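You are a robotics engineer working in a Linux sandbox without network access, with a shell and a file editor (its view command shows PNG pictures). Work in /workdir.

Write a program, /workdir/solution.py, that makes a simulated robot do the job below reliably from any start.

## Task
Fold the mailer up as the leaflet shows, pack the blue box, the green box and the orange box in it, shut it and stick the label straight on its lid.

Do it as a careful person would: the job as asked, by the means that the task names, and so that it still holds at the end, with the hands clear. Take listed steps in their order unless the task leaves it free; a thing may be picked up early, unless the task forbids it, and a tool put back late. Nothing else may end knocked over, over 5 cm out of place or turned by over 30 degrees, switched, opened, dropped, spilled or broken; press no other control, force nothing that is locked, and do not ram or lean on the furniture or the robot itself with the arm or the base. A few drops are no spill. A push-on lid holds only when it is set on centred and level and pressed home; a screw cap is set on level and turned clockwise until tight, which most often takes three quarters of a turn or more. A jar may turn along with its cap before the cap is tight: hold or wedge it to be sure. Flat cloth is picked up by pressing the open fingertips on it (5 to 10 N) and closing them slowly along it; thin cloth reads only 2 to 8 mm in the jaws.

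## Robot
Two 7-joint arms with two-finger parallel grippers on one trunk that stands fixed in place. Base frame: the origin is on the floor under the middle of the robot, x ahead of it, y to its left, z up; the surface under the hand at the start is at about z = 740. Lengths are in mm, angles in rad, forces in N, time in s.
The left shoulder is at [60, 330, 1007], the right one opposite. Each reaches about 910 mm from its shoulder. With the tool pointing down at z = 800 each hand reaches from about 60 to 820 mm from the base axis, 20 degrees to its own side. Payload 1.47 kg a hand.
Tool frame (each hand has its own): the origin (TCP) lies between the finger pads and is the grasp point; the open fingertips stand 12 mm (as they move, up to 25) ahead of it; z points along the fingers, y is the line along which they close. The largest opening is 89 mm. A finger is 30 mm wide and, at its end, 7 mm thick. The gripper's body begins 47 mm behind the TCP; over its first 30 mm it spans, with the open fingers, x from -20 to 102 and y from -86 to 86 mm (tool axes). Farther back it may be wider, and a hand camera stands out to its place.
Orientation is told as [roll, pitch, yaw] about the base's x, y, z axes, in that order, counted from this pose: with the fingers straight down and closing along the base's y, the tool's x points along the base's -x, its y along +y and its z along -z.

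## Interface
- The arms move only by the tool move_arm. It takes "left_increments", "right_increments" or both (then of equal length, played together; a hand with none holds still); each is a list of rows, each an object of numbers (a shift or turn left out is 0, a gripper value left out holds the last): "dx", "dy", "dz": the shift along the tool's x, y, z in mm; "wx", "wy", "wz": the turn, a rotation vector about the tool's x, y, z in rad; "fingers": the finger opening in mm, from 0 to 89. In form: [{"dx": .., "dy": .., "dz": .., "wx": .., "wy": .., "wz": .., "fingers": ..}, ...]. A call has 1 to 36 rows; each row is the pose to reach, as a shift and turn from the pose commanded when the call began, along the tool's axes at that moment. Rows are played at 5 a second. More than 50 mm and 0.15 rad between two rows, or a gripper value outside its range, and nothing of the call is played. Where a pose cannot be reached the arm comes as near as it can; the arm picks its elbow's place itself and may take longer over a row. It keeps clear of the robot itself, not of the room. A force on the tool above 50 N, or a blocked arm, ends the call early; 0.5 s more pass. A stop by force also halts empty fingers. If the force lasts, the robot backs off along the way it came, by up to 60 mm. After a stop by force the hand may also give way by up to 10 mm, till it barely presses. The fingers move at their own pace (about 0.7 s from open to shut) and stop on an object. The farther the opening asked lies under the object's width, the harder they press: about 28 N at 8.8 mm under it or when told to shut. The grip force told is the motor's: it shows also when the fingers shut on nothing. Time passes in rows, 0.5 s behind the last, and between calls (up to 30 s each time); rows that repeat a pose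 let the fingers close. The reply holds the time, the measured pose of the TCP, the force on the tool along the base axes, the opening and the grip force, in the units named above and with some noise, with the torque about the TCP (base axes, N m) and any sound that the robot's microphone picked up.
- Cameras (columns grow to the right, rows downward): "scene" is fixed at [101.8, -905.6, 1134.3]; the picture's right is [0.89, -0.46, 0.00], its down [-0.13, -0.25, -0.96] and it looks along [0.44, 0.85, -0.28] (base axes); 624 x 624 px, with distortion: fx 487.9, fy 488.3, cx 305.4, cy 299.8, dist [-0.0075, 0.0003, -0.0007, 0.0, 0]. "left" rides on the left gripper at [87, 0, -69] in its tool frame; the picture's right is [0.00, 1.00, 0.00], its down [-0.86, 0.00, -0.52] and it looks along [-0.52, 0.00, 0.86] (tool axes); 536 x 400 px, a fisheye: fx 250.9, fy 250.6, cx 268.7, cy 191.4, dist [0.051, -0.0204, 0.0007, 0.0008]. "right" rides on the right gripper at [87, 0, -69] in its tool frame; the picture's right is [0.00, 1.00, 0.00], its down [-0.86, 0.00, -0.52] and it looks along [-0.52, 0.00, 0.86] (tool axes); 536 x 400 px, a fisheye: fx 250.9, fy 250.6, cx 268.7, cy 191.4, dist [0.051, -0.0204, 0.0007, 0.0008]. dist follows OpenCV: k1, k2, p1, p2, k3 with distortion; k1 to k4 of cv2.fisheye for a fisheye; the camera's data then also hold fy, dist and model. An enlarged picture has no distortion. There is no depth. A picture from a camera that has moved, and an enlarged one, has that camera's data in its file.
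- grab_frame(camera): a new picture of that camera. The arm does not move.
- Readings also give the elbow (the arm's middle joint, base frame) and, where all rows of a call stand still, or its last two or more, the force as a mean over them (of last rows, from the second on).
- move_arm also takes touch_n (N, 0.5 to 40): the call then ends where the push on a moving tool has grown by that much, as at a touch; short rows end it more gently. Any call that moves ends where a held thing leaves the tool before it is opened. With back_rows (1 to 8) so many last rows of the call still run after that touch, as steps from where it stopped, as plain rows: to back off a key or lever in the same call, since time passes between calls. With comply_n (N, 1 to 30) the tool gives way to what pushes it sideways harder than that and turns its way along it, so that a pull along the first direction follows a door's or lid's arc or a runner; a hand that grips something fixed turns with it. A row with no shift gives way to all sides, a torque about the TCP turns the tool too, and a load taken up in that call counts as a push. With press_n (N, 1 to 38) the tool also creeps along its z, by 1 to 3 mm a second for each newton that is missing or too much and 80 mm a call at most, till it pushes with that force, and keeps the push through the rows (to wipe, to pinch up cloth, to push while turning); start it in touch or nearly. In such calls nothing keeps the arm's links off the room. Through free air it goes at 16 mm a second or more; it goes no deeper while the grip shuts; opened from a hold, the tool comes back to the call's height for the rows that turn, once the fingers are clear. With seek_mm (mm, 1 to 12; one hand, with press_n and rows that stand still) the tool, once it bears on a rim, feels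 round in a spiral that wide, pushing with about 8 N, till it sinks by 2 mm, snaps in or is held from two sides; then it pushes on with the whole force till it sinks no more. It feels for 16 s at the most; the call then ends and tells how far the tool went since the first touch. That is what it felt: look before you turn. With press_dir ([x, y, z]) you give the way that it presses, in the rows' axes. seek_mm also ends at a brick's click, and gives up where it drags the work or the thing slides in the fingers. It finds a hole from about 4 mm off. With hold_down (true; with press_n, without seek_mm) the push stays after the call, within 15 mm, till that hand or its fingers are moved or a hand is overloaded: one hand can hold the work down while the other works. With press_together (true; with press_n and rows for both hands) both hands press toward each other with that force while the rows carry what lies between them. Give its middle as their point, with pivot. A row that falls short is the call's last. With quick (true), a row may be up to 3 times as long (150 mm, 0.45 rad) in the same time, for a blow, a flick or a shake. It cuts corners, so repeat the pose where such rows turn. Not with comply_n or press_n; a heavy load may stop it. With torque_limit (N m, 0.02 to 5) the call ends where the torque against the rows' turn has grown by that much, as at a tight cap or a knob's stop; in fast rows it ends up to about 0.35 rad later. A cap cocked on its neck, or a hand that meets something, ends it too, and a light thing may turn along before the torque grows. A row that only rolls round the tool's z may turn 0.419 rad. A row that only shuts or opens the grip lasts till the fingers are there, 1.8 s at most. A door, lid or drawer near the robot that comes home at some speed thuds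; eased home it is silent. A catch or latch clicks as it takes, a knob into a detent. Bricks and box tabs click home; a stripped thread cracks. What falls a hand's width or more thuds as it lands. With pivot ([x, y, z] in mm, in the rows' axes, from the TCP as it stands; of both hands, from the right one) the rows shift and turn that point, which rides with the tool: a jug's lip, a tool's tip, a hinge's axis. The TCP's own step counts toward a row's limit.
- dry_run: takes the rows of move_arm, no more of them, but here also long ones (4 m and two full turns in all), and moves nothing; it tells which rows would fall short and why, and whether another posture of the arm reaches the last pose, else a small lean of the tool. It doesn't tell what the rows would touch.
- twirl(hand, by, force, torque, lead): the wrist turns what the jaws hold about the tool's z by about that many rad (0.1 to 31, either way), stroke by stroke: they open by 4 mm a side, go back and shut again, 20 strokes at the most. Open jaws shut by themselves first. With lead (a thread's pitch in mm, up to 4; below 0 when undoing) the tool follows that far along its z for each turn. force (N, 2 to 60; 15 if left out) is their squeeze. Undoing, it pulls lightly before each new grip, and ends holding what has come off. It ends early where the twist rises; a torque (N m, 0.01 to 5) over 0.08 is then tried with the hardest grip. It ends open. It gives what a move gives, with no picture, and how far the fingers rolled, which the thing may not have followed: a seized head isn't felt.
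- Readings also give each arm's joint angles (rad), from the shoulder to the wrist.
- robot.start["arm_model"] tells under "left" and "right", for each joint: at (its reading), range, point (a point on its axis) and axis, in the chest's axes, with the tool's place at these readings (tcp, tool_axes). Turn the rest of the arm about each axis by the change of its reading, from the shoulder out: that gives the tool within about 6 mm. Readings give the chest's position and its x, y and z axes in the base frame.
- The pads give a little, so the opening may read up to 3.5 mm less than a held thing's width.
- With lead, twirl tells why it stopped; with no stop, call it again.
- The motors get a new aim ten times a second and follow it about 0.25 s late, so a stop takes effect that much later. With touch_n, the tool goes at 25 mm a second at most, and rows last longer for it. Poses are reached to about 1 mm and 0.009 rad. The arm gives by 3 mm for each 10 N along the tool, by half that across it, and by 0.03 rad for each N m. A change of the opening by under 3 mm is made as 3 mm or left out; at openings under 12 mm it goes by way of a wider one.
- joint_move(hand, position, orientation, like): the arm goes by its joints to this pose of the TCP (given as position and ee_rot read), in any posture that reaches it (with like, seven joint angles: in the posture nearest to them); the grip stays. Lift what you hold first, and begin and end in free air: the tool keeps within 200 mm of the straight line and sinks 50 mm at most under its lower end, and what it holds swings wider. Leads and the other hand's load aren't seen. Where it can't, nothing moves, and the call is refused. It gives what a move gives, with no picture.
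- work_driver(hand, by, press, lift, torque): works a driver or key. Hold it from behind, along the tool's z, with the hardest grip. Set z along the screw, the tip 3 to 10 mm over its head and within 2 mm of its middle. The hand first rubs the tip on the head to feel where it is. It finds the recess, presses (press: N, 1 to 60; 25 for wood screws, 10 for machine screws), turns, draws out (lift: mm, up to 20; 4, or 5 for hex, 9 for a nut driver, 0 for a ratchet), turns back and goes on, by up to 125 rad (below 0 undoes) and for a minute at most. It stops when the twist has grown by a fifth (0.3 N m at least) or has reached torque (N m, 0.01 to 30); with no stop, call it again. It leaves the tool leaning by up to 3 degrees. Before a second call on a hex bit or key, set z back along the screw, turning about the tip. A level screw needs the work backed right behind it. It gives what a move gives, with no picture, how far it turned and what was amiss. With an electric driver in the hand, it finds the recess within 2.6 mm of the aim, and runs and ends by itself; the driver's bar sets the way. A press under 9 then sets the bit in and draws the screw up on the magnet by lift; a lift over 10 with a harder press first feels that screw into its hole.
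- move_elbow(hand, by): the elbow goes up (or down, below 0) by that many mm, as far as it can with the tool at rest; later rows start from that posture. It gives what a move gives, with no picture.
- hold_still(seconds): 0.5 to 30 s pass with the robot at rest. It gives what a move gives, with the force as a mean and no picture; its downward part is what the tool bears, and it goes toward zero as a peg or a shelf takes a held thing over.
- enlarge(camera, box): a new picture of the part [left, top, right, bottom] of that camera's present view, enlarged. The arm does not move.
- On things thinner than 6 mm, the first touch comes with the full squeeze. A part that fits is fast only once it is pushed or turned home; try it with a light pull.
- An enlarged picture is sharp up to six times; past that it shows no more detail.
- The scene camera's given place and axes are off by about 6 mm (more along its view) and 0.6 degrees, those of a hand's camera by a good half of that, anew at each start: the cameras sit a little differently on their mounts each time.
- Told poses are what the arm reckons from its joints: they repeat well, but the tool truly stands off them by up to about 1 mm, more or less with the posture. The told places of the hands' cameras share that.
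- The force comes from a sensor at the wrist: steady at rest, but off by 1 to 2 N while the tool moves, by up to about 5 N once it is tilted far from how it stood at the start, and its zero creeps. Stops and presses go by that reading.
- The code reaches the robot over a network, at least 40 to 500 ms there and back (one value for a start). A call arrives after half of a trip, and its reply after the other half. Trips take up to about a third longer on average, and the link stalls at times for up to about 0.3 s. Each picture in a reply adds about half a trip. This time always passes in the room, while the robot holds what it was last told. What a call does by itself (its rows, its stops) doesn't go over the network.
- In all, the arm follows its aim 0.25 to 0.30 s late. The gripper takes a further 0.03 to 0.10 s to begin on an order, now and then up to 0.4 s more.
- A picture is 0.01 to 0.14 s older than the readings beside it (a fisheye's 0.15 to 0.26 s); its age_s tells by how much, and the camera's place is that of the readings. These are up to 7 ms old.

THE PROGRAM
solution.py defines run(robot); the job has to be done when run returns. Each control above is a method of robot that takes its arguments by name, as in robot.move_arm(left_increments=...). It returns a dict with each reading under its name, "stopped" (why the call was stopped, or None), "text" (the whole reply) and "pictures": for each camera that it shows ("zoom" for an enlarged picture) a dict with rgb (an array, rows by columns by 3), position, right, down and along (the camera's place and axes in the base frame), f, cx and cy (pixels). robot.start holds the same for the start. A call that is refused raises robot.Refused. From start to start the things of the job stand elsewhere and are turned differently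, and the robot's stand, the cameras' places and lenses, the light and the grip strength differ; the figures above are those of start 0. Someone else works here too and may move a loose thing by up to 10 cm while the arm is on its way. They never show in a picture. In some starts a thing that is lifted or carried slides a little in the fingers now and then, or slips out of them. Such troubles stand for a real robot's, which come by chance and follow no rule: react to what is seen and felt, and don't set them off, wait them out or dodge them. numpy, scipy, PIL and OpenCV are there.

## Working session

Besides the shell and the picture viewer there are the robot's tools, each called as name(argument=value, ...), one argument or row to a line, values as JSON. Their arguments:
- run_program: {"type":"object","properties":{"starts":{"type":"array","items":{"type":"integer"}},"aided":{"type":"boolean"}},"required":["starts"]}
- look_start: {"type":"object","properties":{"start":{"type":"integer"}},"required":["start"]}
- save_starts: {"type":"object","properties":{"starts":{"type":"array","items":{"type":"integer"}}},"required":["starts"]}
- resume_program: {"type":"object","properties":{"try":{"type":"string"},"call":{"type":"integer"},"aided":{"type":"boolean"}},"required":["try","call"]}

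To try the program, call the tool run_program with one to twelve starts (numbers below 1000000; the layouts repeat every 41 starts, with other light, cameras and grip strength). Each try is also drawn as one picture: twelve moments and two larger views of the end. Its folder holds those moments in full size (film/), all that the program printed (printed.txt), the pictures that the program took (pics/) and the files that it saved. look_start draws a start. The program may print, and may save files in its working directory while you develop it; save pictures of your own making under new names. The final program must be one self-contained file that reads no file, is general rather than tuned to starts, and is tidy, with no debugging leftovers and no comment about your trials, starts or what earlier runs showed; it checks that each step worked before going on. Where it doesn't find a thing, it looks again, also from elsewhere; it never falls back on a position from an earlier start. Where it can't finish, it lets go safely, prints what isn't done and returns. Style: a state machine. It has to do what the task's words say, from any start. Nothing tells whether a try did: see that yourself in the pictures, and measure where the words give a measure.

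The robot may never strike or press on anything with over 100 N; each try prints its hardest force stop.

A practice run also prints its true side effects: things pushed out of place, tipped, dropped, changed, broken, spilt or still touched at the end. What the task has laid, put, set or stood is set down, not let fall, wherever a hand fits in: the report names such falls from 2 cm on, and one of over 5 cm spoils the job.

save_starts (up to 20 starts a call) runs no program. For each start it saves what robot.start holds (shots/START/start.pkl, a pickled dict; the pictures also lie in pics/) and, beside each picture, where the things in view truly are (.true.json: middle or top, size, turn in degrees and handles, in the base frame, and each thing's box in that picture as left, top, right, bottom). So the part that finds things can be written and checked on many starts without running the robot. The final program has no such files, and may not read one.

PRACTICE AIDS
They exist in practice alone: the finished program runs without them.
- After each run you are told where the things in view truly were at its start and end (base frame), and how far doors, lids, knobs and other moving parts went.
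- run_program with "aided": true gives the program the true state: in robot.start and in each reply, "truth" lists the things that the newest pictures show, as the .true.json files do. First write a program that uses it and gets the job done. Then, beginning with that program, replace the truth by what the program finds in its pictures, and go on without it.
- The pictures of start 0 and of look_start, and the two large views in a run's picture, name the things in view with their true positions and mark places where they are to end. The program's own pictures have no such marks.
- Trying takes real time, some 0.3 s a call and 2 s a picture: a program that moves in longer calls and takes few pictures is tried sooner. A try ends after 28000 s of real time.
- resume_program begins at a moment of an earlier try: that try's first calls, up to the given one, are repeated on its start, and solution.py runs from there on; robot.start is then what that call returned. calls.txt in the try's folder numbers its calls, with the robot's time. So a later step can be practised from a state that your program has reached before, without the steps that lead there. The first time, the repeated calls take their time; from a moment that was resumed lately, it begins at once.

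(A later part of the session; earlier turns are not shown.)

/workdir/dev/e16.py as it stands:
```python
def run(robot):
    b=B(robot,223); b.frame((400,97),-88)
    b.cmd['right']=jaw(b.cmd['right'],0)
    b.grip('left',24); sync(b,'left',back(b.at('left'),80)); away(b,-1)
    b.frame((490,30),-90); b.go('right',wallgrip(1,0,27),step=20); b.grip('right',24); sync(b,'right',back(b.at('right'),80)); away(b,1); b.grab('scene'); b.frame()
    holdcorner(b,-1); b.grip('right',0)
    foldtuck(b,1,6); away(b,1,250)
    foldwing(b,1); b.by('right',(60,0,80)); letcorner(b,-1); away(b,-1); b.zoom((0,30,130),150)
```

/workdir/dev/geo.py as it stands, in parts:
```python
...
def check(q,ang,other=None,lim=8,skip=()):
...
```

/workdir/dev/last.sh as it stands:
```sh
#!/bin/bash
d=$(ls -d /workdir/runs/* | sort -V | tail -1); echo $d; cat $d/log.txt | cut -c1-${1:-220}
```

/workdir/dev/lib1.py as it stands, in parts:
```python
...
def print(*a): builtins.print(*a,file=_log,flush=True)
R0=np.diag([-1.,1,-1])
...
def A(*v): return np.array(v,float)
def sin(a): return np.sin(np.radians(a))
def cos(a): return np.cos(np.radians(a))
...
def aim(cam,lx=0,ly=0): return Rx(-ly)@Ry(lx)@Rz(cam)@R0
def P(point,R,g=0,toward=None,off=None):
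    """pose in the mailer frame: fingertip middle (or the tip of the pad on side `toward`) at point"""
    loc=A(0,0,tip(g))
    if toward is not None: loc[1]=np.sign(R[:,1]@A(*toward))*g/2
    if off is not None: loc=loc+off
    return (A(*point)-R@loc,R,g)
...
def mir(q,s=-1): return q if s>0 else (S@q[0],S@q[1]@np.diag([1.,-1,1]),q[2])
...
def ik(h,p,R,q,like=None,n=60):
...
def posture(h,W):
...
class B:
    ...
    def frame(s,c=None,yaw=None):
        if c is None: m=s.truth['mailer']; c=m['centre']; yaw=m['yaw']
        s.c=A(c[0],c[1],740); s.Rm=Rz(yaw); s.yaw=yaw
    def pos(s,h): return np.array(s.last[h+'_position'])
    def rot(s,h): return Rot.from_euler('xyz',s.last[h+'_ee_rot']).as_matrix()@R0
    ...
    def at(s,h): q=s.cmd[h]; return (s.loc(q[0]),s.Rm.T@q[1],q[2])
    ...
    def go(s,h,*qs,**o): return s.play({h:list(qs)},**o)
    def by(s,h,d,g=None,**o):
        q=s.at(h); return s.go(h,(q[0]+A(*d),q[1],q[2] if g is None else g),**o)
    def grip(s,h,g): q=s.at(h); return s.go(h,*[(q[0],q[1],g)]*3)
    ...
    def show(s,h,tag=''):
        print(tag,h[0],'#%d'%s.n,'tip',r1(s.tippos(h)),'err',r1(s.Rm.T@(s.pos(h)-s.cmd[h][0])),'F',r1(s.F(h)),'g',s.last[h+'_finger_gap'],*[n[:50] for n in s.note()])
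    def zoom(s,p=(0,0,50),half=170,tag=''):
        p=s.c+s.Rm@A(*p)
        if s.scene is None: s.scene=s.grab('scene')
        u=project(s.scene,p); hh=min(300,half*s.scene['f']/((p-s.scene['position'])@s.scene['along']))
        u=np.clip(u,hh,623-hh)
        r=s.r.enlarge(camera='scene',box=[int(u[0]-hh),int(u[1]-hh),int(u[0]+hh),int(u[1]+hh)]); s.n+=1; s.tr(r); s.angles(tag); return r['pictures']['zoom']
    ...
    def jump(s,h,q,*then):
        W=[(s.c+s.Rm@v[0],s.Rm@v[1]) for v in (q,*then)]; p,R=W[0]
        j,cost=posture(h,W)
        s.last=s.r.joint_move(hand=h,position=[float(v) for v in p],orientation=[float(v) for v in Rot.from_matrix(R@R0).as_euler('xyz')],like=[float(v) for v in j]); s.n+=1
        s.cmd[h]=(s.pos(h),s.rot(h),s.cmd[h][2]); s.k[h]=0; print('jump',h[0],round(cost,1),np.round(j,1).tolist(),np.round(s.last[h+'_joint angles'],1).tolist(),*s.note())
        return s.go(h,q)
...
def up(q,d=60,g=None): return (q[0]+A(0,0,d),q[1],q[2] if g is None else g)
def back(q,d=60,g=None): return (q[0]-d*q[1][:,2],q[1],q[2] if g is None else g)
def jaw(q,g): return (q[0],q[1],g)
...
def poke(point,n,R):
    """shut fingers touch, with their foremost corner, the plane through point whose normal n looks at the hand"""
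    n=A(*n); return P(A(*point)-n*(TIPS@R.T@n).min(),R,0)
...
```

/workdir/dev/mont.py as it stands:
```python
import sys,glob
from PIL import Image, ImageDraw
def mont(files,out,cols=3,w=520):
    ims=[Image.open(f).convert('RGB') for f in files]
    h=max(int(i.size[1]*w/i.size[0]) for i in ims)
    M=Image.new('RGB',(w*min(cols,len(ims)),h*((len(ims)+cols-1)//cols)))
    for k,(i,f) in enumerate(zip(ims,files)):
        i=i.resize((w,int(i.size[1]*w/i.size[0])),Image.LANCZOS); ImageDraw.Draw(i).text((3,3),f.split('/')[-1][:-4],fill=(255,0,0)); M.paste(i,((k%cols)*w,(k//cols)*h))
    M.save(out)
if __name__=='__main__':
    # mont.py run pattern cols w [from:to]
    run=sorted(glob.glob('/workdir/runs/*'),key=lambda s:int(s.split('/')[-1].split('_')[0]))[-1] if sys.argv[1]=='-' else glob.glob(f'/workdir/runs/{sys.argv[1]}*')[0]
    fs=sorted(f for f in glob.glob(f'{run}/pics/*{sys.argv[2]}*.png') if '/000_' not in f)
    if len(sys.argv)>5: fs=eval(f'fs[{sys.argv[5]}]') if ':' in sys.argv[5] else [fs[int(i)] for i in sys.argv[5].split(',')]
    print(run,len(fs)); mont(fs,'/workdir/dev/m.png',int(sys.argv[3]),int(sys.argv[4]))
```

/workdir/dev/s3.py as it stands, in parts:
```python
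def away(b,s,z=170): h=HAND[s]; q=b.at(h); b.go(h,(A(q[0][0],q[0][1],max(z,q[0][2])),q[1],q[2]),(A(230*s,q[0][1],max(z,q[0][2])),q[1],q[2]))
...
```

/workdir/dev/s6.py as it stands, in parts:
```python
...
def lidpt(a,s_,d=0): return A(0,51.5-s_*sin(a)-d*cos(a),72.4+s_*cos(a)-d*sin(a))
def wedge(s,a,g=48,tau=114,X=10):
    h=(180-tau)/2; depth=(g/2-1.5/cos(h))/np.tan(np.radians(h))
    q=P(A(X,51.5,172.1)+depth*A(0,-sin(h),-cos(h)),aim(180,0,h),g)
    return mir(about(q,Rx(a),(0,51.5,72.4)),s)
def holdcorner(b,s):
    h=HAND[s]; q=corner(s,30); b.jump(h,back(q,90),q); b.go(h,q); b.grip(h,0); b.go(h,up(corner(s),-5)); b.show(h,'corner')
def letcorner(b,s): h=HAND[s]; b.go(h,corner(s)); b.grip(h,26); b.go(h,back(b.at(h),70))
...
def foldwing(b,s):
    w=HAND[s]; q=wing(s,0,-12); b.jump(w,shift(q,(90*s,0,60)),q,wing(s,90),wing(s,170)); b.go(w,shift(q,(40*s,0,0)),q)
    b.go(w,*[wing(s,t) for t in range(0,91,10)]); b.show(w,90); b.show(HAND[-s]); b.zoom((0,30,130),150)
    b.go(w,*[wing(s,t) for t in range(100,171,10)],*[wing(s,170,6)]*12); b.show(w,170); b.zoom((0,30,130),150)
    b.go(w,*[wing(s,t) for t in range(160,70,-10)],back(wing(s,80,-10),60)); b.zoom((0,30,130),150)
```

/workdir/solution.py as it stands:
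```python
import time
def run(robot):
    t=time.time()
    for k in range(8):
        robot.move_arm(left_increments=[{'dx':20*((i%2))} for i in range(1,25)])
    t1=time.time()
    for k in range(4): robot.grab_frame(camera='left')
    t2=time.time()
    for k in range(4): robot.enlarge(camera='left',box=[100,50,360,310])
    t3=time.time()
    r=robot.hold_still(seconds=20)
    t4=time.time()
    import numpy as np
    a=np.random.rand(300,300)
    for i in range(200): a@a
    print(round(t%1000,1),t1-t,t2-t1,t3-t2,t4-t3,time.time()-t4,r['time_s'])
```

run_program(
  starts=[0,1,2,3,5,6],
)

```text
start 0: the program ran to its end; ended at 67 s after 17 calls; force stops 0; side effects: none; picture: runs/047_start0/film.png
truly, at the start (base frame, mm): mailer middle [548.0, 49.0, 741.0], turned -75.0 degrees; blue box middle [349.0, 196.0, 748.0], turned -137.0 degrees; mailer inside top [551.0, 50.0, 743.0], turned -75.0 degrees; green box middle [393.0, 336.0, 748.0], turned 143.0 degrees; orange box middle [633.0, 289.0, 748.0], turned -100.0 degrees; label middle [330.0, -302.0, 800.0], turned -73.0 degrees; mailer right front ear middle [495.0, -82.0, 741.0], turned to -0.0 degrees (shut 90.0, open 0.0); mailer right outer wall middle [582.0, -75.0, 741.0], turned to -0.0 degrees (shut 90.0, open 0.0); mailer front wall middle [464.0, 26.0, 741.0], turned to 0.0 degrees (shut 90.0, open 0.0); mailer right wall top middle [592.0, -113.0, 741.0], turned to -0.0 degrees (shut 90.0, open 0.0); label feeder middle [376.0, -288.0, 775.0], turned -73.0 degrees; mailer right inner wall middle [602.0, -149.0, 741.0], turned to -0.0 degrees (shut 90.0, open 0.0); mailer left inner wall middle [493.0, 248.0, 741.0], turned to -0.0 degrees (shut 90.0, open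 0.0); mailer right back ear middle [660.0, -37.0, 741.0], turned to 0.0 degrees (shut 90.0, open 0.0); mailer left wall top middle [503.0, 211.0, 741.0], turned to -0.0 degrees (shut 90.0, open 0.0); mailer left front ear middle [435.0, 135.0, 741.0], turned to -0.0 degrees (shut 90.0, open 0.0)
truly, at the end (base frame, mm): mailer middle [548.0, 49.0, 741.0], turned -75.0 degrees; blue box middle [349.0, 196.0, 748.0], turned -137.0 degrees; mailer inside top [551.0, 50.0, 743.0], turned -75.0 degrees; green box middle [393.0, 336.0, 748.0], turned 143.0 degrees; orange box middle [633.0, 289.0, 748.0], turned -100.0 degrees; label middle [330.0, -302.0, 800.0], turned -73.0 degrees; mailer right front ear middle [495.0, -82.0, 741.0], turned to -0.0 degrees (shut 90.0, open 0.0); mailer right outer wall middle [582.0, -75.0, 741.0], turned to -0.0 degrees (shut 90.0, open 0.0); mailer front wall middle [464.0, 26.0, 741.0], turned to 0.0 degrees (shut 90.0, open 0.0); mailer right wall top middle [592.0, -113.0, 741.0], turned to -0.0 degrees (shut 90.0, open 0.0); label feeder middle [376.0, -288.0, 775.0], turned -73.0 degrees; mailer right inner wall middle [602.0, -149.0, 741.0], turned to -0.0 degrees (shut 90.0, open 0.0); mailer left inner wall middle [493.0, 248.0, 741.0], turned to -0.0 degrees (shut 90.0, open 0.0); mailer right back ear middle [660.0, -37.0, 741.0], turned to 0.0 degrees (shut 90.0, open 0.0); mailer left wall top middle [503.0, 211.0, 741.0], turned to -0.0 degrees (shut 90.0, open 0.0); mailer left front ear middle [435.0, 135.0, 741.0], turned to -0.0 degrees (shut 90.0, open 0.0)
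truly, parts that move: mailer right front ear turns from 90 (shut) to 0 (open) degrees: -0 at the start, -0 to -0 on the way, -0 at the end; mailer right outer wall turns from 90 (shut) to 0 (open) degrees: -0 at the start, -0 to -0 on the way, -0 at the end; mailer front wall turns from 90 (shut) to 0 (open) degrees: 0 at the start, 0 to 0 on the way, 0 at the end; mailer right wall top turns from 90 (shut) to 0 (open) degrees: -0 at the start, -0 to -0 on the way, -0 at the end; mailer right inner wall turns from 90 (shut) to 0 (open) degrees: -0 at the start, -0 to -0 on the way, -0 at the end; mailer left inner wall turns from 90 (shut) to 0 (open) degrees: -0 at the start, -0 to -0 on the way, -0 at the end; mailer right back ear turns from 90 (shut) to 0 (open) degrees: 0 at the start, 0 to 0 on the way, 0 at the end; mailer left wall top turns from 90 (shut) to 0 (open) degrees: -0 at the start, -0 to -0 on the way, -0 at the end
193.7 19.06707525253296 3.262542486190796 2.727461099624634 7.38960337638855 0.28122401237487793 67.1

start 1: the program ran to its end; ended at 67 s after 17 calls; force stops 0; side effects: none; picture: runs/047_start1/film.png
truly, at the start (base frame, mm): mailer middle [494.0, -115.0, 741.0], turned -33.0 degrees; blue box middle [450.0, 351.0, 748.0], turned 19.0 degrees; mailer inside top [496.0, -112.0, 743.0], turned -33.0 degrees; green box middle [568.0, 275.0, 748.0], turned 18.0 degrees; orange box middle [408.0, 198.0, 748.0], turned -169.0 degrees; label middle [446.0, -440.0, 800.0], turned -70.0 degrees; mailer left lid wing middle [496.0, 87.0, 741.0], turned to 0.0 degrees (shut 90.0, open 0.0); mailer left back ear middle [445.0, 18.0, 741.0], turned to 0.0 degrees (shut 90.0, open 0.0); mailer front wall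 middle [447.0, -188.0, 741.0], turned to 0.0 degrees (shut 90.0, open 0.0); mailer left front ear middle [353.0, -126.0, 741.0], turned to -0.0 degrees (shut 90.0, open 0.0); mailer lid middle [587.0, 30.0, 741.0], turned to -0.0 degrees (shut 90.0, open 0.0); mailer left inner wall middle [321.0, -4.0, 741.0], turned to -0.0 degrees (shut 90.0, open 0.0); mailer left wall top middle [353.0, -25.0, 741.0], turned to -0.0 degrees (shut 90.0, open 0.0); mailer tuck flap middle [631.0, 98.0, 741.0], turned to -0.0 degrees (shut 90.0, open 0.0); mailer left outer wall middle [386.0, -46.0, 741.0], turned to -0.0 degrees (shut 90.0, open 0.0); mailer back wall middle [541.0, -42.0, 741.0], turned to -0.0 degrees (shut 90.0, open 0.0)
truly, at the end (base frame, mm): mailer middle [494.0, -115.0, 741.0], turned -33.0 degrees; blue box middle [450.0, 351.0, 748.0], turned 19.0 degrees; mailer inside top [496.0, -112.0, 743.0], turned -33.0 degrees; green box middle [568.0, 275.0, 748.0], turned 18.0 degrees; orange box middle [408.0, 198.0, 748.0], turned -169.0 degrees; label middle [446.0, -440.0, 800.0], turned -70.0 degrees; mailer left lid wing middle [496.0, 87.0, 741.0], turned to 0.0 degrees (shut 90.0, open 0.0); mailer left back ear middle [445.0, 18.0, 741.0], turned to 0.0 degrees (shut 90.0, open 0.0); mailer front wall middle [447.0, -188.0, 741.0], turned to 0.0 degrees (shut 90.0, open 0.0); mailer left front ear middle [353.0, -126.0, 741.0], turned to -0.0 degrees (shut 90.0, open 0.0); mailer lid middle [587.0, 30.0, 741.0], turned to -0.0 degrees (shut 90.0, open 0.0); mailer left inner wall middle [321.0, -4.0, 741.0], turned to -0.0 degrees (shut 90.0, open 0.0); mailer left wall top middle [353.0, -25.0, 741.0], turned to -0.0 degrees (shut 90.0, open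 0.0); mailer tuck flap middle [631.0, 98.0, 741.0], turned to -0.0 degrees (shut 90.0, open 0.0); mailer left outer wall middle [386.0, -46.0, 741.0], turned to -0.0 degrees (shut 90.0, open 0.0); mailer back wall middle [541.0, -42.0, 741.0], turned to -0.0 degrees (shut 90.0, open 0.0)
truly, parts that move: mailer left lid wing turns from 90 (shut) to 0 (open) degrees: 0 at the start, 0 to 0 on the way, 0 at the end; mailer left back ear turns from 90 (shut) to 0 (open) degrees: 0 at the start, 0 to 0 on the way, 0 at the end; mailer front wall turns from 90 (shut) to 0 (open) degrees: 0 at the start, 0 to 0 on the way, 0 at the end; mailer left front ear turns from 90 (shut) to 0 (open) degrees: -0 at the start, -0 to -0 on the way, -0 at the end; mailer lid turns from 90 (shut) to 0 (open) degrees: -0 at the start, -0 to -0 on the way, -0 at the end; mailer left inner wall turns from 90 (shut) to 0 (open) degrees: -0 at the start, -0 to -0 on the way, -0 at the end; mailer left wall top turns from 90 (shut) to 0 (open) degrees: -0 at the start, -0 to -0 on the way, -0 at the end; mailer tuck flap turns from 90 (shut) to 0 (open) degrees: -0 at the start, -0 to -0 on the way, -0 at the end
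193.5 18.624351501464844 3.4021143913269043 2.5504531860351562 6.95979905128479 0.2844357490539551 66.7

start 2: the program ran to its end; ended at 70 s after 17 calls; force stops 0; side effects: none; picture: runs/047_start2/film.png
truly, at the start (base frame, mm): mailer middle [397.0, 21.0, 741.0], turned -94.0 degrees; blue box middle [382.0, 446.0, 748.0], turned 178.0 degrees; mailer inside top [401.0, 20.0, 743.0], turned -94.0 degrees; green box middle [332.0, 324.0, 748.0], turned 17.0 degrees; orange box middle [476.0, 324.0, 748.0], turned 42.0 degrees; label middle [483.0, -234.0, 800.0], turned -122.0 degrees; mailer back wall middle [484.0, 15.0, 741.0], turned to -0.0 degrees (shut 90.0, open 0.0); mailer right back ear middle [474.0, -98.0, 741.0], turned to 0.0 degrees (shut 90.0, open 0.0); mailer right outer wall middle [388.0, -108.0, 741.0], turned to -0.0 degrees (shut 90.0, open 0.0); mailer lid middle [569.0, 9.0, 741.0], turned to -0.0 degrees (shut 90.0, open 0.0); mailer right lid wing middle [560.0, -99.0, 741.0], turned to 0.0 degrees (shut 90.0, open 0.0); mailer right wall top middle [385.0, -147.0, 741.0], turned to -0.0 degrees (shut 90.0, open 0.0); mailer front wall middle [310.0, 27.0, 741.0], turned to 0.0 degrees (shut 90.0, open 0.0); mailer left back ear middle [490.0, 127.0, 741.0], turned to 0.0 degrees (shut 90.0, open 0.0); mailer right front ear middle [303.0, -86.0, 741.0], turned to -0.0 degrees (shut 90.0, open 0.0); mailer right inner wall middle [382.0, -184.0, 741.0], turned to -0.0 degrees (shut 90.0, open 0.0)
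truly, at the end (base frame, mm): mailer middle [397.0, 21.0, 741.0], turned -94.0 degrees; blue box middle [382.0, 446.0, 748.0], turned 178.0 degrees; mailer inside top [401.0, 20.0, 743.0], turned -94.0 degrees; green box middle [332.0, 324.0, 748.0], turned 17.0 degrees; orange box middle [476.0, 324.0, 748.0], turned 42.0 degrees; label middle [483.0, -234.0, 800.0], turned -122.0 degrees; mailer back wall middle [484.0, 15.0, 741.0], turned to -0.0 degrees (shut 90.0, open 0.0); mailer right back ear middle [474.0, -98.0, 741.0], turned to 0.0 degrees (shut 90.0, open 0.0); mailer right outer wall middle [388.0, -108.0, 741.0], turned to -0.0 degrees (shut 90.0, open 0.0); mailer lid middle [569.0, 9.0, 741.0], turned to -0.0 degrees (shut 90.0, open 0.0); mailer right lid wing middle [560.0, -99.0, 741.0], turned to 0.0 degrees (shut 90.0, open 0.0); mailer right wall top middle [385.0, -147.0, 741.0], turned to -0.0 degrees (shut 90.0, open 0.0); mailer front wall middle [310.0, 27.0, 741.0], turned to 0.0 degrees (shut 90.0, open 0.0); mailer left back ear middle [490.0, 127.0, 741.0], turned to 0.0 degrees (shut 90.0, open 0.0); mailer right front ear middle [303.0, -86.0, 741.0], turned to -0.0 degrees (shut 90.0, open 0.0); mailer right inner wall middle [382.0, -184.0, 741.0], turned to -0.0 degrees (shut 90.0, open 0.0)
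truly, parts that move: mailer back wall turns from 90 (shut) to 0 (open) degrees: -0 at the start, -0 to -0 on the way, -0 at the end; mailer right back ear turns from 90 (shut) to 0 (open) degrees: 0 at the start, 0 to 0 on the way, 0 at the end; mailer right outer wall turns from 90 (shut) to 0 (open) degrees: -0 at the start, -0 to -0 on the way, -0 at the end; mailer lid turns from 90 (shut) to 0 (open) degrees: -0 at the start, -0 to -0 on the way, -0 at the end; mailer right lid wing turns from 90 (shut) to 0 (open) degrees: 0 at the start, 0 to 0 on the way, 0 at the end; mailer right wall top turns from 90 (shut) to 0 (open) degrees: -0 at the start, -0 to -0 on the way, -0 at the end; mailer front wall turns from 90 (shut) to 0 (open) degrees: 0 at the start, 0 to 0 on the way, 0 at the end; mailer left back ear turns from 90 (shut) to 0 (open) degrees: 0 at the start, 0 to 0 on the way, 0 at the end
206.1 18.791967391967773 3.6588504314422607 3.382814407348633 6.917805194854736 0.25214362144470215 69.3

start 3: the program ran to its end; ended at 65 s after 17 calls; force stops 0; side effects: none; picture: runs/047_start3/film.png
truly, at the start (base frame, mm): mailer middle [378.0, -86.0, 741.0], turned -112.0 degrees; blue box middle [590.0, 234.0, 748.0], turned -171.0 degrees; mailer inside top [382.0, -87.0, 743.0], turned -112.0 degrees; green box middle [375.0, 220.0, 748.0], turned -152.0 degrees; orange box middle [395.0, 314.0, 748.0], turned 23.0 degrees; label middle [566.0, -365.0, 800.0], turned -68.0 degrees; mailer back wall middle [459.0, -118.0, 741.0], turned to -0.0 degrees (shut 90.0, open 0.0); mailer lid middle [538.0, -150.0, 741.0], turned to -0.0 degrees (shut 90.0, open 0.0); mailer right back ear middle [416.0, -222.0,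 741.0], turned to 0.0 degrees (shut 90.0, open 0.0); mailer left inner wall middle [455.0, 105.0, 741.0], turned to -0.0 degrees (shut 90.0, open 0.0); mailer left back ear middle [500.0, -13.0, 741.0], turned to 0.0 degrees (shut 90.0, open 0.0); mailer right lid wing middle [497.0, -250.0, 741.0], turned to 0.0 degrees (shut 90.0, open 0.0); mailer right outer wall middle [330.0, -206.0, 741.0], turned to -0.0 degrees (shut 90.0, open 0.0); mailer left wall top middle [441.0, 70.0, 741.0], turned to -0.0 degrees (shut 90.0, open 0.0); mailer left lid wing middle [578.0, -50.0, 741.0], turned to 0.0 degrees (shut 90.0, open 0.0); mailer left outer wall middle [426.0, 34.0, 741.0], turned to -0.0 degrees (shut 90.0, open 0.0)
truly, at the end (base frame, mm): mailer middle [378.0, -86.0, 741.0], turned -112.0 degrees; blue box middle [590.0, 234.0, 748.0], turned -171.0 degrees; mailer inside top [382.0, -87.0, 743.0], turned -112.0 degrees; green box middle [375.0, 220.0, 748.0], turned -152.0 degrees; orange box middle [395.0, 314.0, 748.0], turned 23.0 degrees; label middle [566.0, -365.0, 800.0], turned -68.0 degrees; mailer back wall middle [459.0, -118.0, 741.0], turned to -0.0 degrees (shut 90.0, open 0.0); mailer lid middle [538.0, -150.0, 741.0], turned to -0.0 degrees (shut 90.0, open 0.0); mailer right back ear middle [416.0, -222.0, 741.0], turned to 0.0 degrees (shut 90.0, open 0.0); mailer left inner wall middle [455.0, 105.0, 741.0], turned to -0.0 degrees (shut 90.0, open 0.0); mailer left back ear middle [500.0, -13.0, 741.0], turned to 0.0 degrees (shut 90.0, open 0.0); mailer right lid wing middle [497.0, -250.0, 741.0], turned to 0.0 degrees (shut 90.0, open 0.0); mailer right outer wall middle [330.0, -206.0, 741.0], turned to -0.0 degrees (shut 90.0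, open 0.0); mailer left wall top middle [441.0, 70.0, 741.0], turned to -0.0 degrees (shut 90.0, open 0.0); mailer left lid wing middle [578.0, -50.0, 741.0], turned to 0.0 degrees (shut 90.0, open 0.0); mailer left outer wall middle [426.0, 34.0, 741.0], turned to -0.0 degrees (shut 90.0, open 0.0)
truly, parts that move: mailer back wall turns from 90 (shut) to 0 (open) degrees: -0 at the start, -0 to -0 on the way, -0 at the end; mailer lid turns from 90 (shut) to 0 (open) degrees: -0 at the start, -0 to -0 on the way, -0 at the end; mailer right back ear turns from 90 (shut) to 0 (open) degrees: 0 at the start, 0 to 0 on the way, 0 at the end; mailer left inner wall turns from 90 (shut) to 0 (open) degrees: -0 at the start, -0 to -0 on the way, -0 at the end; mailer left back ear turns from 90 (shut) to 0 (open) degrees: 0 at the start, 0 to 0 on the way, 0 at the end; mailer right lid wing turns from 90 (shut) to 0 (open) degrees: 0 at the start, 0 to 0 on the way, 0 at the end; mailer right outer wall turns from 90 (shut) to 0 (open) degrees: -0 at the start, -0 to -0 on the way, -0 at the end; mailer left wall top turns from 90 (shut) to 0 (open) degrees: -0 at the start, -0 to -0 on the way, -0 at the end
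193.8 18.71040654182434 3.209404945373535 2.6700384616851807 7.14153790473938 0.2356278896331787 64.8

start 5: the program ran to its end; ended at 74 s after 17 calls; force stops 0; side effects: none; picture: runs/047_start5/film.png
truly, at the start (base frame, mm): mailer middle [449.0, -124.0, 742.0], turned 123.0 degrees; blue box middle [398.0, 158.0, 748.0], turned 171.0 degrees; mailer inside top [445.0, -126.0, 743.0], turned 123.0 degrees; green box middle [636.0, 221.0, 748.0], turned -16.0 degrees; orange box middle [622.0, 297.0, 748.0], turned -177.0 degrees; label middle [476.0, -427.0, 800.0], turned -60.0 degrees; mailer back wall middle [376.0, -171.0, 742.0], turned to -0.0 degrees (shut 90.0, open 0.0); mailer right front ear middle [459.0, 17.0, 742.0], turned to -0.0 degrees (shut 90.0, open 0.0); mailer right inner wall middle [337.0, 49.0, 742.0], turned to -0.0 degrees (shut 90.0, open 0.0); mailer left back ear middle [438.0, -265.0, 742.0], turned to 0.0 degrees (shut 90.0, open 0.0); mailer right wall top middle [357.0, 17.0, 742.0], turned to -0.0 degrees (shut 90.0, open 0.0); mailer left outer wall middle [519.0, -232.0, 742.0], turned to 0.1 degrees (shut 90.0, open 0.0); mailer lid middle [304.0, -218.0, 742.0], turned to 0.0 degrees (shut 90.0, open 0.0); mailer right outer wall middle [378.0, -16.0, 742.0], turned to 0.0 degrees (shut 90.0, open 0.0); mailer left lid wing middle [364.0, -308.0, 742.0], turned to -0.0 degrees (shut 90.0, open 0.0); mailer left wall top middle [540.0, -264.0, 742.0], turned to -0.0 degrees (shut 90.0, open 0.0)
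truly, at the end (base frame, mm): mailer middle [449.0, -124.0, 742.0], turned 123.0 degrees; blue box middle [398.0, 158.0, 748.0], turned 171.0 degrees; mailer inside top [445.0, -126.0, 743.0], turned 123.0 degrees; green box middle [636.0, 221.0, 748.0], turned -16.0 degrees; orange box middle [622.0, 297.0, 748.0], turned -177.0 degrees; label middle [476.0, -427.0, 800.0], turned -60.0 degrees; mailer back wall middle [376.0, -171.0, 742.0], turned to -0.0 degrees (shut 90.0, open 0.0); mailer right front ear middle [459.0, 17.0, 742.0], turned to -0.0 degrees (shut 90.0, open 0.0); mailer right inner wall middle [337.0, 49.0, 742.0], turned to -0.0 degrees (shut 90.0, open 0.0); mailer left back ear middle [438.0, -265.0, 742.0], turned to 0.0 degrees (shut 90.0, open 0.0); mailer right wall top middle [357.0, 17.0, 742.0], turned to -0.0 degrees (shut 90.0, open 0.0); mailer left outer wall middle [519.0, -232.0, 742.0], turned to 0.1 degrees (shut 90.0, open 0.0); mailer right outer wall middle [378.0, -16.0, 742.0], turned to 0.0 degrees (shut 90.0, open 0.0); mailer lid middle [304.0, -218.0, 742.0], turned to 0.0 degrees (shut 90.0, open 0.0); mailer left lid wing middle [364.0, -308.0, 742.0], turned to -0.0 degrees (shut 90.0, open 0.0); mailer left wall top middle [540.0, -264.0, 742.0], turned to -0.0 degrees (shut 90.0, open 0.0)
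truly, parts that move: mailer back wall turns from 90 (shut) to 0 (open) degrees: -0 at the start, -0 to -0 on the way, -0 at the end; mailer right front ear turns from 90 (shut) to 0 (open) degrees: -0 at the start, -0 to -0 on the way, -0 at the end; mailer right inner wall turns from 90 (shut) to 0 (open) degrees: -0 at the start, -0 to -0 on the way, -0 at the end; mailer left back ear turns from 90 (shut) to 0 (open) degrees: 0 at the start, 0 to 0 on the way, 0 at the end; mailer right wall top turns from 90 (shut) to 0 (open) degrees: -0 at the start, -0 to -0 on the way, -0 at the end; mailer left outer wall turns from 90 (shut) to 0 (open) degrees: 0.1 at the start, 0.1 to 0.1 on the way, 0.1 at the end; mailer lid turns from 90 (shut) to 0 (open) degrees: 0 at the start, 0 to 0 on the way, 0 at the end; mailer right outer wall turns from 90 (shut) to 0 (open) degrees: 0 at the start, 0 to 0 on the way, 0 at the end
193.4 20.013686180114746 3.723079204559326 3.623988151550293 7.3435258865356445 0.26799678802490234 73.7

start 6: the program ran to its end; ended at 66 s after 17 calls; force stops 0; side effects: none; picture: runs/047_start6/film.png
truly, at the start (base frame, mm): mailer middle [423.0, -71.0, 741.0], turned -83.0 degrees; blue box middle [543.0, 157.0, 748.0], turned 137.0 degrees; mailer inside top [427.0, -71.0, 743.0], turned -83.0 degrees; green box middle [502.0, 334.0, 748.0], turned 44.0 degrees; orange box middle [321.0, 227.0, 748.0], turned 80.0 degrees; label middle [359.0, -365.0, 800.0], turned -116.0 degrees; mailer right outer wall middle [439.0, -200.0, 741.0], turned to -0.0 degrees (shut 90.0, open 0.0); mailer right wall top middle [443.0, -238.0, 741.0], turned to -0.0 degrees (shut 90.0, open 0.0); mailer right back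 ear middle [522.0, -173.0, 741.0], turned to 0.0 degrees (shut 90.0, open 0.0); mailer right front ear middle [352.0, -194.0, 741.0], turned to -0.0 degrees (shut 90.0, open 0.0); mailer right inner wall middle [448.0, -276.0, 741.0], turned to -0.0 degrees (shut 90.0, open 0.0); mailer back wall middle [510.0, -61.0, 741.0], turned to -0.0 degrees (shut 90.0, open 0.0); mailer front wall middle [337.0, -82.0, 741.0], turned to 0.0 degrees (shut 90.0, open 0.0); mailer left inner wall middle [398.0, 133.0, 741.0], turned to -0.0 degrees (shut 90.0, open 0.0); mailer right lid wing middle [607.0, -158.0, 741.0], turned to 0.0 degrees (shut 90.0, open 0.0); mailer lid middle [594.0, -51.0, 741.0], turned to -0.0 degrees (shut 90.0, open 0.0)
truly, at the end (base frame, mm): mailer middle [423.0, -71.0, 741.0], turned -83.0 degrees; blue box middle [543.0, 157.0, 748.0], turned 137.0 degrees; mailer inside top [427.0, -71.0, 743.0], turned -83.0 degrees; green box middle [502.0, 334.0, 748.0], turned 44.0 degrees; orange box middle [321.0, 227.0, 748.0], turned 80.0 degrees; label middle [359.0, -365.0, 800.0], turned -116.0 degrees; mailer right outer wall middle [439.0, -200.0, 741.0], turned to -0.0 degrees (shut 90.0, open 0.0); mailer right wall top middle [443.0, -238.0, 741.0], turned to -0.0 degrees (shut 90.0, open 0.0); mailer right back ear middle [522.0, -173.0, 741.0], turned to 0.0 degrees (shut 90.0, open 0.0); mailer right front ear middle [352.0, -194.0, 741.0], turned to -0.0 degrees (shut 90.0, open 0.0); mailer back wall middle [510.0, -61.0, 741.0], turned to -0.0 degrees (shut 90.0, open 0.0); mailer right inner wall middle [448.0, -276.0, 741.0], turned to -0.0 degrees (shut 90.0, open 0.0); mailer front wall middle [337.0, -82.0, 741.0], turned to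 0.0 degrees (shut 90.0, open 0.0); mailer left inner wall middle [398.0, 133.0, 741.0], turned to -0.0 degrees (shut 90.0, open 0.0); mailer right lid wing middle [607.0, -158.0, 741.0], turned to 0.0 degrees (shut 90.0, open 0.0); mailer lid middle [594.0, -51.0, 741.0], turned to -0.0 degrees (shut 90.0, open 0.0)
truly, parts that move: mailer right outer wall turns from 90 (shut) to 0 (open) degrees: -0 at the start, -0 to -0 on the way, -0 at the end; mailer right wall top turns from 90 (shut) to 0 (open) degrees: -0 at the start, -0 to -0 on the way, -0 at the end; mailer right back ear turns from 90 (shut) to 0 (open) degrees: 0 at the start, 0 to 0 on the way, 0 at the end; mailer right front ear turns from 90 (shut) to 0 (open) degrees: -0 at the start, -0 to -0 on the way, -0 at the end; mailer right inner wall turns from 90 (shut) to 0 (open) degrees: -0 at the start, -0 to -0 on the way, -0 at the end; mailer back wall turns from 90 (shut) to 0 (open) degrees: -0 at the start, -0 to -0 on the way, -0 at the end; mailer front wall turns from 90 (shut) to 0 (open) degrees: 0 at the start, 0 to 0 on the way, 0 at the end; mailer left inner wall turns from 90 (shut) to 0 (open) degrees: -0 at the start, -0 to -0 on the way, -0 at the end
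207.8 18.715795278549194 3.1149816513061523 2.4502551555633545 6.281263828277588 0.25665903091430664 65.6
```

```bash
cd /workdir; cat runs/04[7-9]*/printed.txt runs/05*/printed.txt
```

```text
193.7 19.06707525253296 3.262542486190796 2.727461099624634 7.38960337638855 0.28122401237487793 67.1
193.5 18.624351501464844 3.4021143913269043 2.5504531860351562 6.95979905128479 0.2844357490539551 66.7
206.1 18.791967391967773 3.6588504314422607 3.382814407348633 6.917805194854736 0.25214362144470215 69.3
193.8 18.71040654182434 3.209404945373535 2.6700384616851807 7.14153790473938 0.2356278896331787 64.8
193.4 20.013686180114746 3.723079204559326 3.623988151550293 7.3435258865356445 0.26799678802490234 73.7
207.8 18.715795278549194 3.1149816513061523 2.4502551555633545 6.281263828277588 0.25665903091430664 65.6cat: 'runs/05*/printed.txt': No such file or directory
```

```bash
cd /workdir
cat >> dev/lib1.py <<'EOF'
def high(q,z=300): return (A(q[0][0],q[0][1],max(z,q[0][2])),q[1],q[2])
def fly(b,h,q,*then):
    if b.at(h)[0][2]<299: b.go(h,high(b.at(h)))
    W=[(b.c+b.Rm@v[0],b.Rm@v[1]) for v in (q,*then)]; j,cost=posture(h,W); Q=high(q); p,R=b.c+b.Rm@Q[0],b.Rm@Q[1]
    for k in (.25,.5,.75,1): j,_=ik(h,W[0][0]+(p-W[0][0])*k,R,j,None,10)
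    b.last=b.r.joint_move(hand=h,position=[float(v) for v in p],orientation=[float(v) for v in Rot.from_matrix(R@R0).as_euler('xyz')],like=[float(v) for v in j]); b.n+=1
    b.cmd[h]=(b.pos(h),b.rot(h),b.cmd[h][2]); b.k[h]=0; b.go(h,q); print('fly',h[0],round(cost,1),np.round(j,1).tolist(),np.round(b.last[h+'_joint angles'],1).tolist())
B.jump=fly
EOF
cat dev/lib1.py dev/s[2-6].py dev/e16.py > solution.py
```

```text
(no output)
```

resume_program(
  try="044_start4",
  call=223,
  aided=true,
)

```text
start 4: the program ran to its end; ended at 438 s after 43 calls; force stops 0; side effects: none; picture: runs/048_start4/film.png
truly, at the start (base frame, mm): mailer middle [456.0, 66.0, 741.0], turned -86.0 degrees; blue box middle [428.0, 402.0, 748.0], turned -52.0 degrees; mailer inside top [460.0, 66.0, 743.0], turned -86.0 degrees; green box middle [547.0, 429.0, 748.0], turned 31.0 degrees; orange box middle [612.0, 286.0, 748.0], turned -41.0 degrees; label middle [445.0, -289.0, 800.0], turned -123.0 degrees; mailer right outer wall middle [464.0, -63.0, 741.0], turned to -0.0 degrees (shut 90.0, open 0.0); mailer right wall top middle [467.0, -102.0, 741.0], turned to -0.0 degrees (shut 90.0, open 0.0); mailer right front ear middle [378.0, -53.0, 741.0], turned to -0.0 degrees (shut 90.0, open 0.0); mailer right back ear middle [549.0, -41.0, 741.0], turned to 0.0 degrees (shut 90.0, open 0.0); mailer right inner wall middle [470.0, -140.0, 741.0], turned to -0.0 degrees (shut 90.0, open 0.0); mailer front wall middle [369.0, 60.0, 741.0], turned to 0.0 degrees (shut 90.0, open 0.0); mailer back wall middle [542.0, 72.0, 741.0], turned to -0.0 degrees (shut 90.0, open 0.0); mailer right lid wing middle [634.0, -30.0, 741.0], turned to 0.0 degrees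 (shut 90.0, open 0.0); mailer lid middle [628.0, 77.0, 741.0], turned to -0.0 degrees (shut 90.0, open 0.0); mailer left front ear middle [363.0, 172.0, 741.0], turned to -0.0 degrees (shut 90.0, open 0.0)
truly, at the end (base frame, mm): mailer middle [489.0, 29.0, 741.0], turned -90.0 degrees; blue box middle [428.0, 402.0, 748.0], turned -52.0 degrees; mailer inside top [493.0, 29.0, 743.0], turned -90.0 degrees; green box middle [547.0, 429.0, 748.0], turned 31.0 degrees; orange box middle [612.0, 286.0, 748.0], turned -41.0 degrees; label middle [445.0, -289.0, 800.0], turned -123.0 degrees; mailer left lid wing middle [544.0, 137.0, 862.0], turned to 0.3 degrees (shut 90.0, open 0.0); mailer left wall top middle [490.0, 119.0, 812.0], turned to 93.5 degrees (shut 90.0, open 0.0); mailer right lid wing middle [517.0, -52.0, 862.0], turned to 92.7 degrees (shut 90.0, open 0.0); mailer left front ear middle [461.0, 119.0, 776.0], turned to 89.5 degrees (shut 90.0, open 0.0); mailer left outer wall middle [490.0, 122.0, 777.0], turned to 89.6 degrees (shut 90.0, open 0.0); mailer left inner wall middle [490.0, 115.0, 777.0], turned to 85.9 degrees (shut 90.0, open 0.0); mailer right wall top middle [489.0, -62.0, 813.0], turned to 83.1 degrees (shut 90.0, open 0.0); label feeder middle [486.0, -315.0, 775.0], turned -123.0 degrees; mailer right outer wall middle [489.0, -65.0, 777.0], turned to 89.6 degrees (shut 90.0, open 0.0); mailer right inner wall middle [489.0, -58.0, 779.0], turned to 96.3 degrees (shut 90.0, open 0.0)
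truly, parts that move: mailer right outer wall turns from 90 (shut) to 0 (open) degrees: -0 at the start, -0 to 89.8 on the way, 89.6 at the end; mailer right wall top turns from 90 (shut) to 0 (open) degrees: -0 at the start, -0 to 85.3 on the way, 83.1 at the end; mailer right front ear turns from 90 (shut) to 0 (open) degrees: -0 at the start, -0 to 89.5 on the way, 89.5 at the end; mailer right back ear turns from 90 (shut) to 0 (open) degrees: 0 at the start, 0 to 89.5 on the way, 89.5 at the end; mailer right inner wall turns from 90 (shut) to 0 (open) degrees: -0 at the start, -0 to 96.3 on the way, 96.3 at the end; mailer front wall turns from 90 (shut) to 0 (open) degrees: 0 at the start, 0 to 89.5 on the way, 89.5 at the end; mailer back wall turns from 90 (shut) to 0 (open) degrees: -0 at the start, -0 to 91.1 on the way, 89.2 at the end; mailer right lid wing turns from 90 (shut) to 0 (open) degrees: 0 at the start, 0 to 166.6 on the way, 92.7 at the end
```

```bash
cd /workdir; dev/last.sh; python dev/mont.py - zoom 4 380 1:
```

```text
/workdir/runs/048_start4
fly l 1.7 [0.7, -0.6, -0.1, 2.5, -0.6, 0.8, -2.1] [0.5, -0.3, 0.1, 2.7, -1.1, 0.3, -1.6]
corner l #237 tip [-89.4, -9.3, 52.4] err [0.7, 0.4, 4.9] F [0.4, -3.0, 9.0] g 9.5
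fly r 0.8 [-0.3, 0.6, 1.1, 1.4, -0.4, 1.3, -2.4] [-0.3, 0.6, 1.1, 1.4, -0.4, 1.3, -2.4]
90 r #243 tip [33.5, 3.9, 183.7] err [-1.5, -0.3, 1.1] F [-0.7, 0.4, 3.3] g 0.0
   @  #245 bw=91 fw=89 lfe=90 liw=86 low=90 lwt=94 lid=14 rwt=84 tf=60 ([490.0, 28.0, 741.0], -90.0, 0)
170 r #246 tip [34.4, 41.0, 125.9] err [-0.5, -0.5, 0.8] F [-0.7, -1.1, 1.9] g 0.0
   @  #247 fw=89 lbe=90 lfe=90 liw=86 low=90 lwt=94 lid=-8 rwt=84 tf=160 ([491.0, 28.0, 741.0], -90.0, 0)
   @  #249 bw=89 fw=89 lfe=90 liw=86 low=90 lwt=95 lid=-1 riw=96 tf=94 ([491.0, 28.0, 741.0], -90.0, 0)
fly r 0.0 [-1.6, 1.2, 1.7, 2.5, 0.1, 0.2, -1.3] [-1.5, 1.3, 1.5, 2.5, -0.1, 0.1, -1.5]
90 r #255 tip [90.5, 8.8, 124.5] err [1.2, 0.2, -0.4] F [3.2, 1.0, 1.1] g 0.0
 l #255 tip [-88.9, -8.5, 52.2] err [0.9, 1.0, 4.5] F [1.0, -1.5, 6.0] g 9.5
   @  #256 lfe=90 liw=86 low=90 lwt=95 rbe=90 rfe=90 riw=96 rlw=87 row=90 rwt=83 ([489.0, 27.0, 743.0], -91.0, 1)
170 r #257 tip [40.9, 41.7, 124.1] err [0.7, 0.2, -0.8] F [1.7, -1.6, 0.5] g 0.0
   @  #258 lfe=90 liw=86 low=90 lwt=94 lid=-4 rbe=90 riw=96 rlw=167 rwt=83 tf=94 ([491.0, 27.0, 742.0], -90.0, 1)
   @  #260 bw=89 fw=90 lfe=90 liw=86 low=90 lwt=94 lid=-1 rlw=93 row=90 rwt=83 ([491.0, 27.0, 741.0], -90.0, 0)
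   @  #266 lfe=90 liw=86 low=90 lwt=94 rfe=90 riw=96 rlw=93 row=90 rwt=83 ([489.0, 29.0, 741.0], -90.0, 0)
/workdir/runs/048_start4 7
```

View /workdir/dev/m.png

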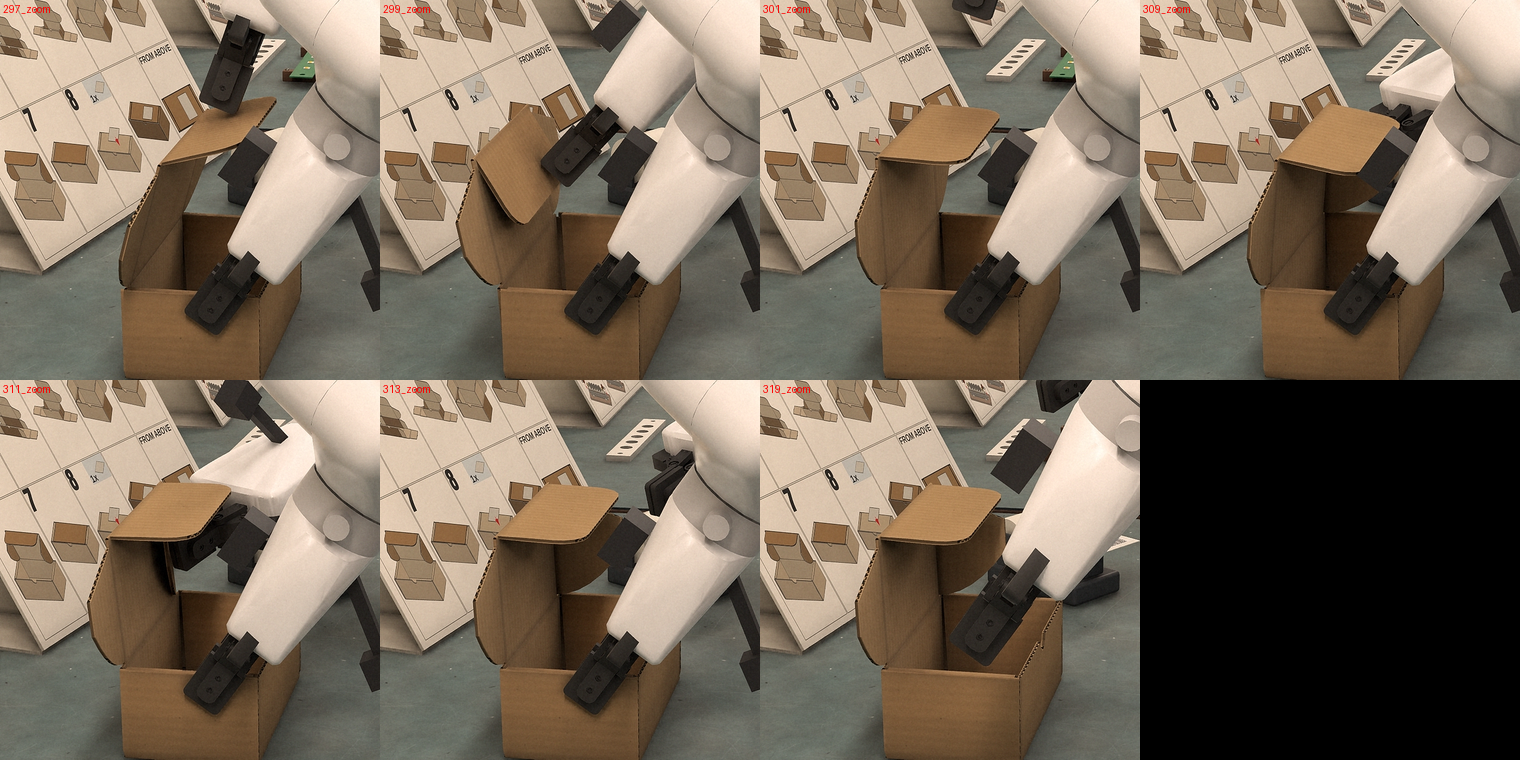

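```bash
cd /workdir
cat >> dev/s6.py <<'EOF'
def rim(s): return mir(P((96,10,74),aim(90,28,0),0),s)
def lidpush(s,a,X=45,S=80,pre=0): return mir(poke(lidpt(a,S)+A(X,0,0)+A(0,cos(a),sin(a))*(1.5-pre),(0,cos(a),sin(a)),aim(90,25,0)),s)
EOF
cat > dev/t6.py <<'EOF'
from geo import *
for f in ('s2.py','s3.py','s4.py','s5.py','s6.py'): exec(open(f).read())
E=dict(fw=90,bw=90,rfe=90,lfe=90,rbe=90,lbe=90,row=90,low=90,rwt=88,lwt=88,riw=92,liw=92,tf=114,rlw=95,llw=95)
for l in (0,15,30,45,53,62): a=dict(E,lid=l); print('l',l,check(wedge(-1,l,X=25),a,rim(1)),check(rim(1),a,skip=('row','rwt','riw','rbe','rfe')))
print(check(lidpush(1,62),a,wedge(-1,62,X=25)))
EOF
(cd dev; python t6.py)
cat > dev/e16.py <<'EOF'
def run(robot):
    b=B(robot,266); b.frame((489,29),-90)
    holdcorner(b,1); b.grip('left',0)
    foldwing(b,-1); b.by('left',(-60,0,80)); letcorner(b,1); b.grip('right',0); b.zoom((0,30,130),150); b.frame()
    b.go('right',back(rim(1),60),back(rim(1),4)); b.go('right',up(rim(1),-7),step=3); b.show('right','rim')
    W=lambda a,g=48:wedge(-1,a,g,X=25); q=jaw(W(0),75)
    b.jump('left',back(q,60),W(0),W(62)); b.go('left',q,jaw(q,65),jaw(q,55),W(0),W(0)); b.show('left',0); b.zoom((0,0,120),150)
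    for A_ in ((5,10,15,20,25,30),(35,40,45,50),(53,56),(59,62)):
        b.go('left',*[W(a) for a in A_]); b.show('left',A_[-1]); b.show('right'); b.zoom((0,0,100),130)
    b.go('right',back(rim(1),20),up(rim(1),70),up(lidpush(1,62),25),lidpush(1,62)); b.show('right','lid')
    b.grip('left',70); b.go('left',back(b.at('left'),70)); away(b,-1); b.zoom((0,0,100),130)
    b.go('right',*[lidpush(1,a) for a in range(65,87,3)]); b.show('right',86); b.zoom((0,0,70),130)
    b.go('right',lidpush(1,90),lidpush(1,90,pre=2),step=2); b.show('right',90); b.zoom((0,0,70),130)
    b.go('right',lidpush(1,90,pre=8),step=2); b.show('right',90); b.zoom((0,0,70),130)
    b.by('right',(0,0,90)); b.zoom((0,0,70),130)
EOF
cat dev/lib1.py dev/s[2-6].py dev/e16.py > solution.py
```

```text
l 0 ['f+/lid 0', 'f-/tf 0'] ['kn/tf 0', 'f+/rlw 8', 'kn/rlw 0', 'body/rlw 6']
l 15 ['f+/lid 0', 'f-/tf 0'] ['kn/lid 8', 'body/lid 5', 'kn/tf 0', 'f+/rlw 7', 'kn/rlw 0', 'body/rlw 4']
l 30 ['f+/lid 0', 'f-/tf 0'] ['kn/lid 0', 'body/lid 5', 'kn/tf 0', 'f+/rlw 7', 'kn/rlw 0']
l 45 ['f+/lid 0', 'f-/tf 0'] ['f+/rlw 6']
l 53 ['f+/lid 0', 'f-/tf 0'] ['f+/rlw 6']
l 62 ['f-/fw 4', 'f+/lid 0', 'f-/tf 0'] ['f+/lid 7', 'f+/rlw 5']
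['f+/lid 2', 'f-/lid 0', 'f+/tf 5', 'f-/tf 4', 'kn/OTHER-body 15']
```

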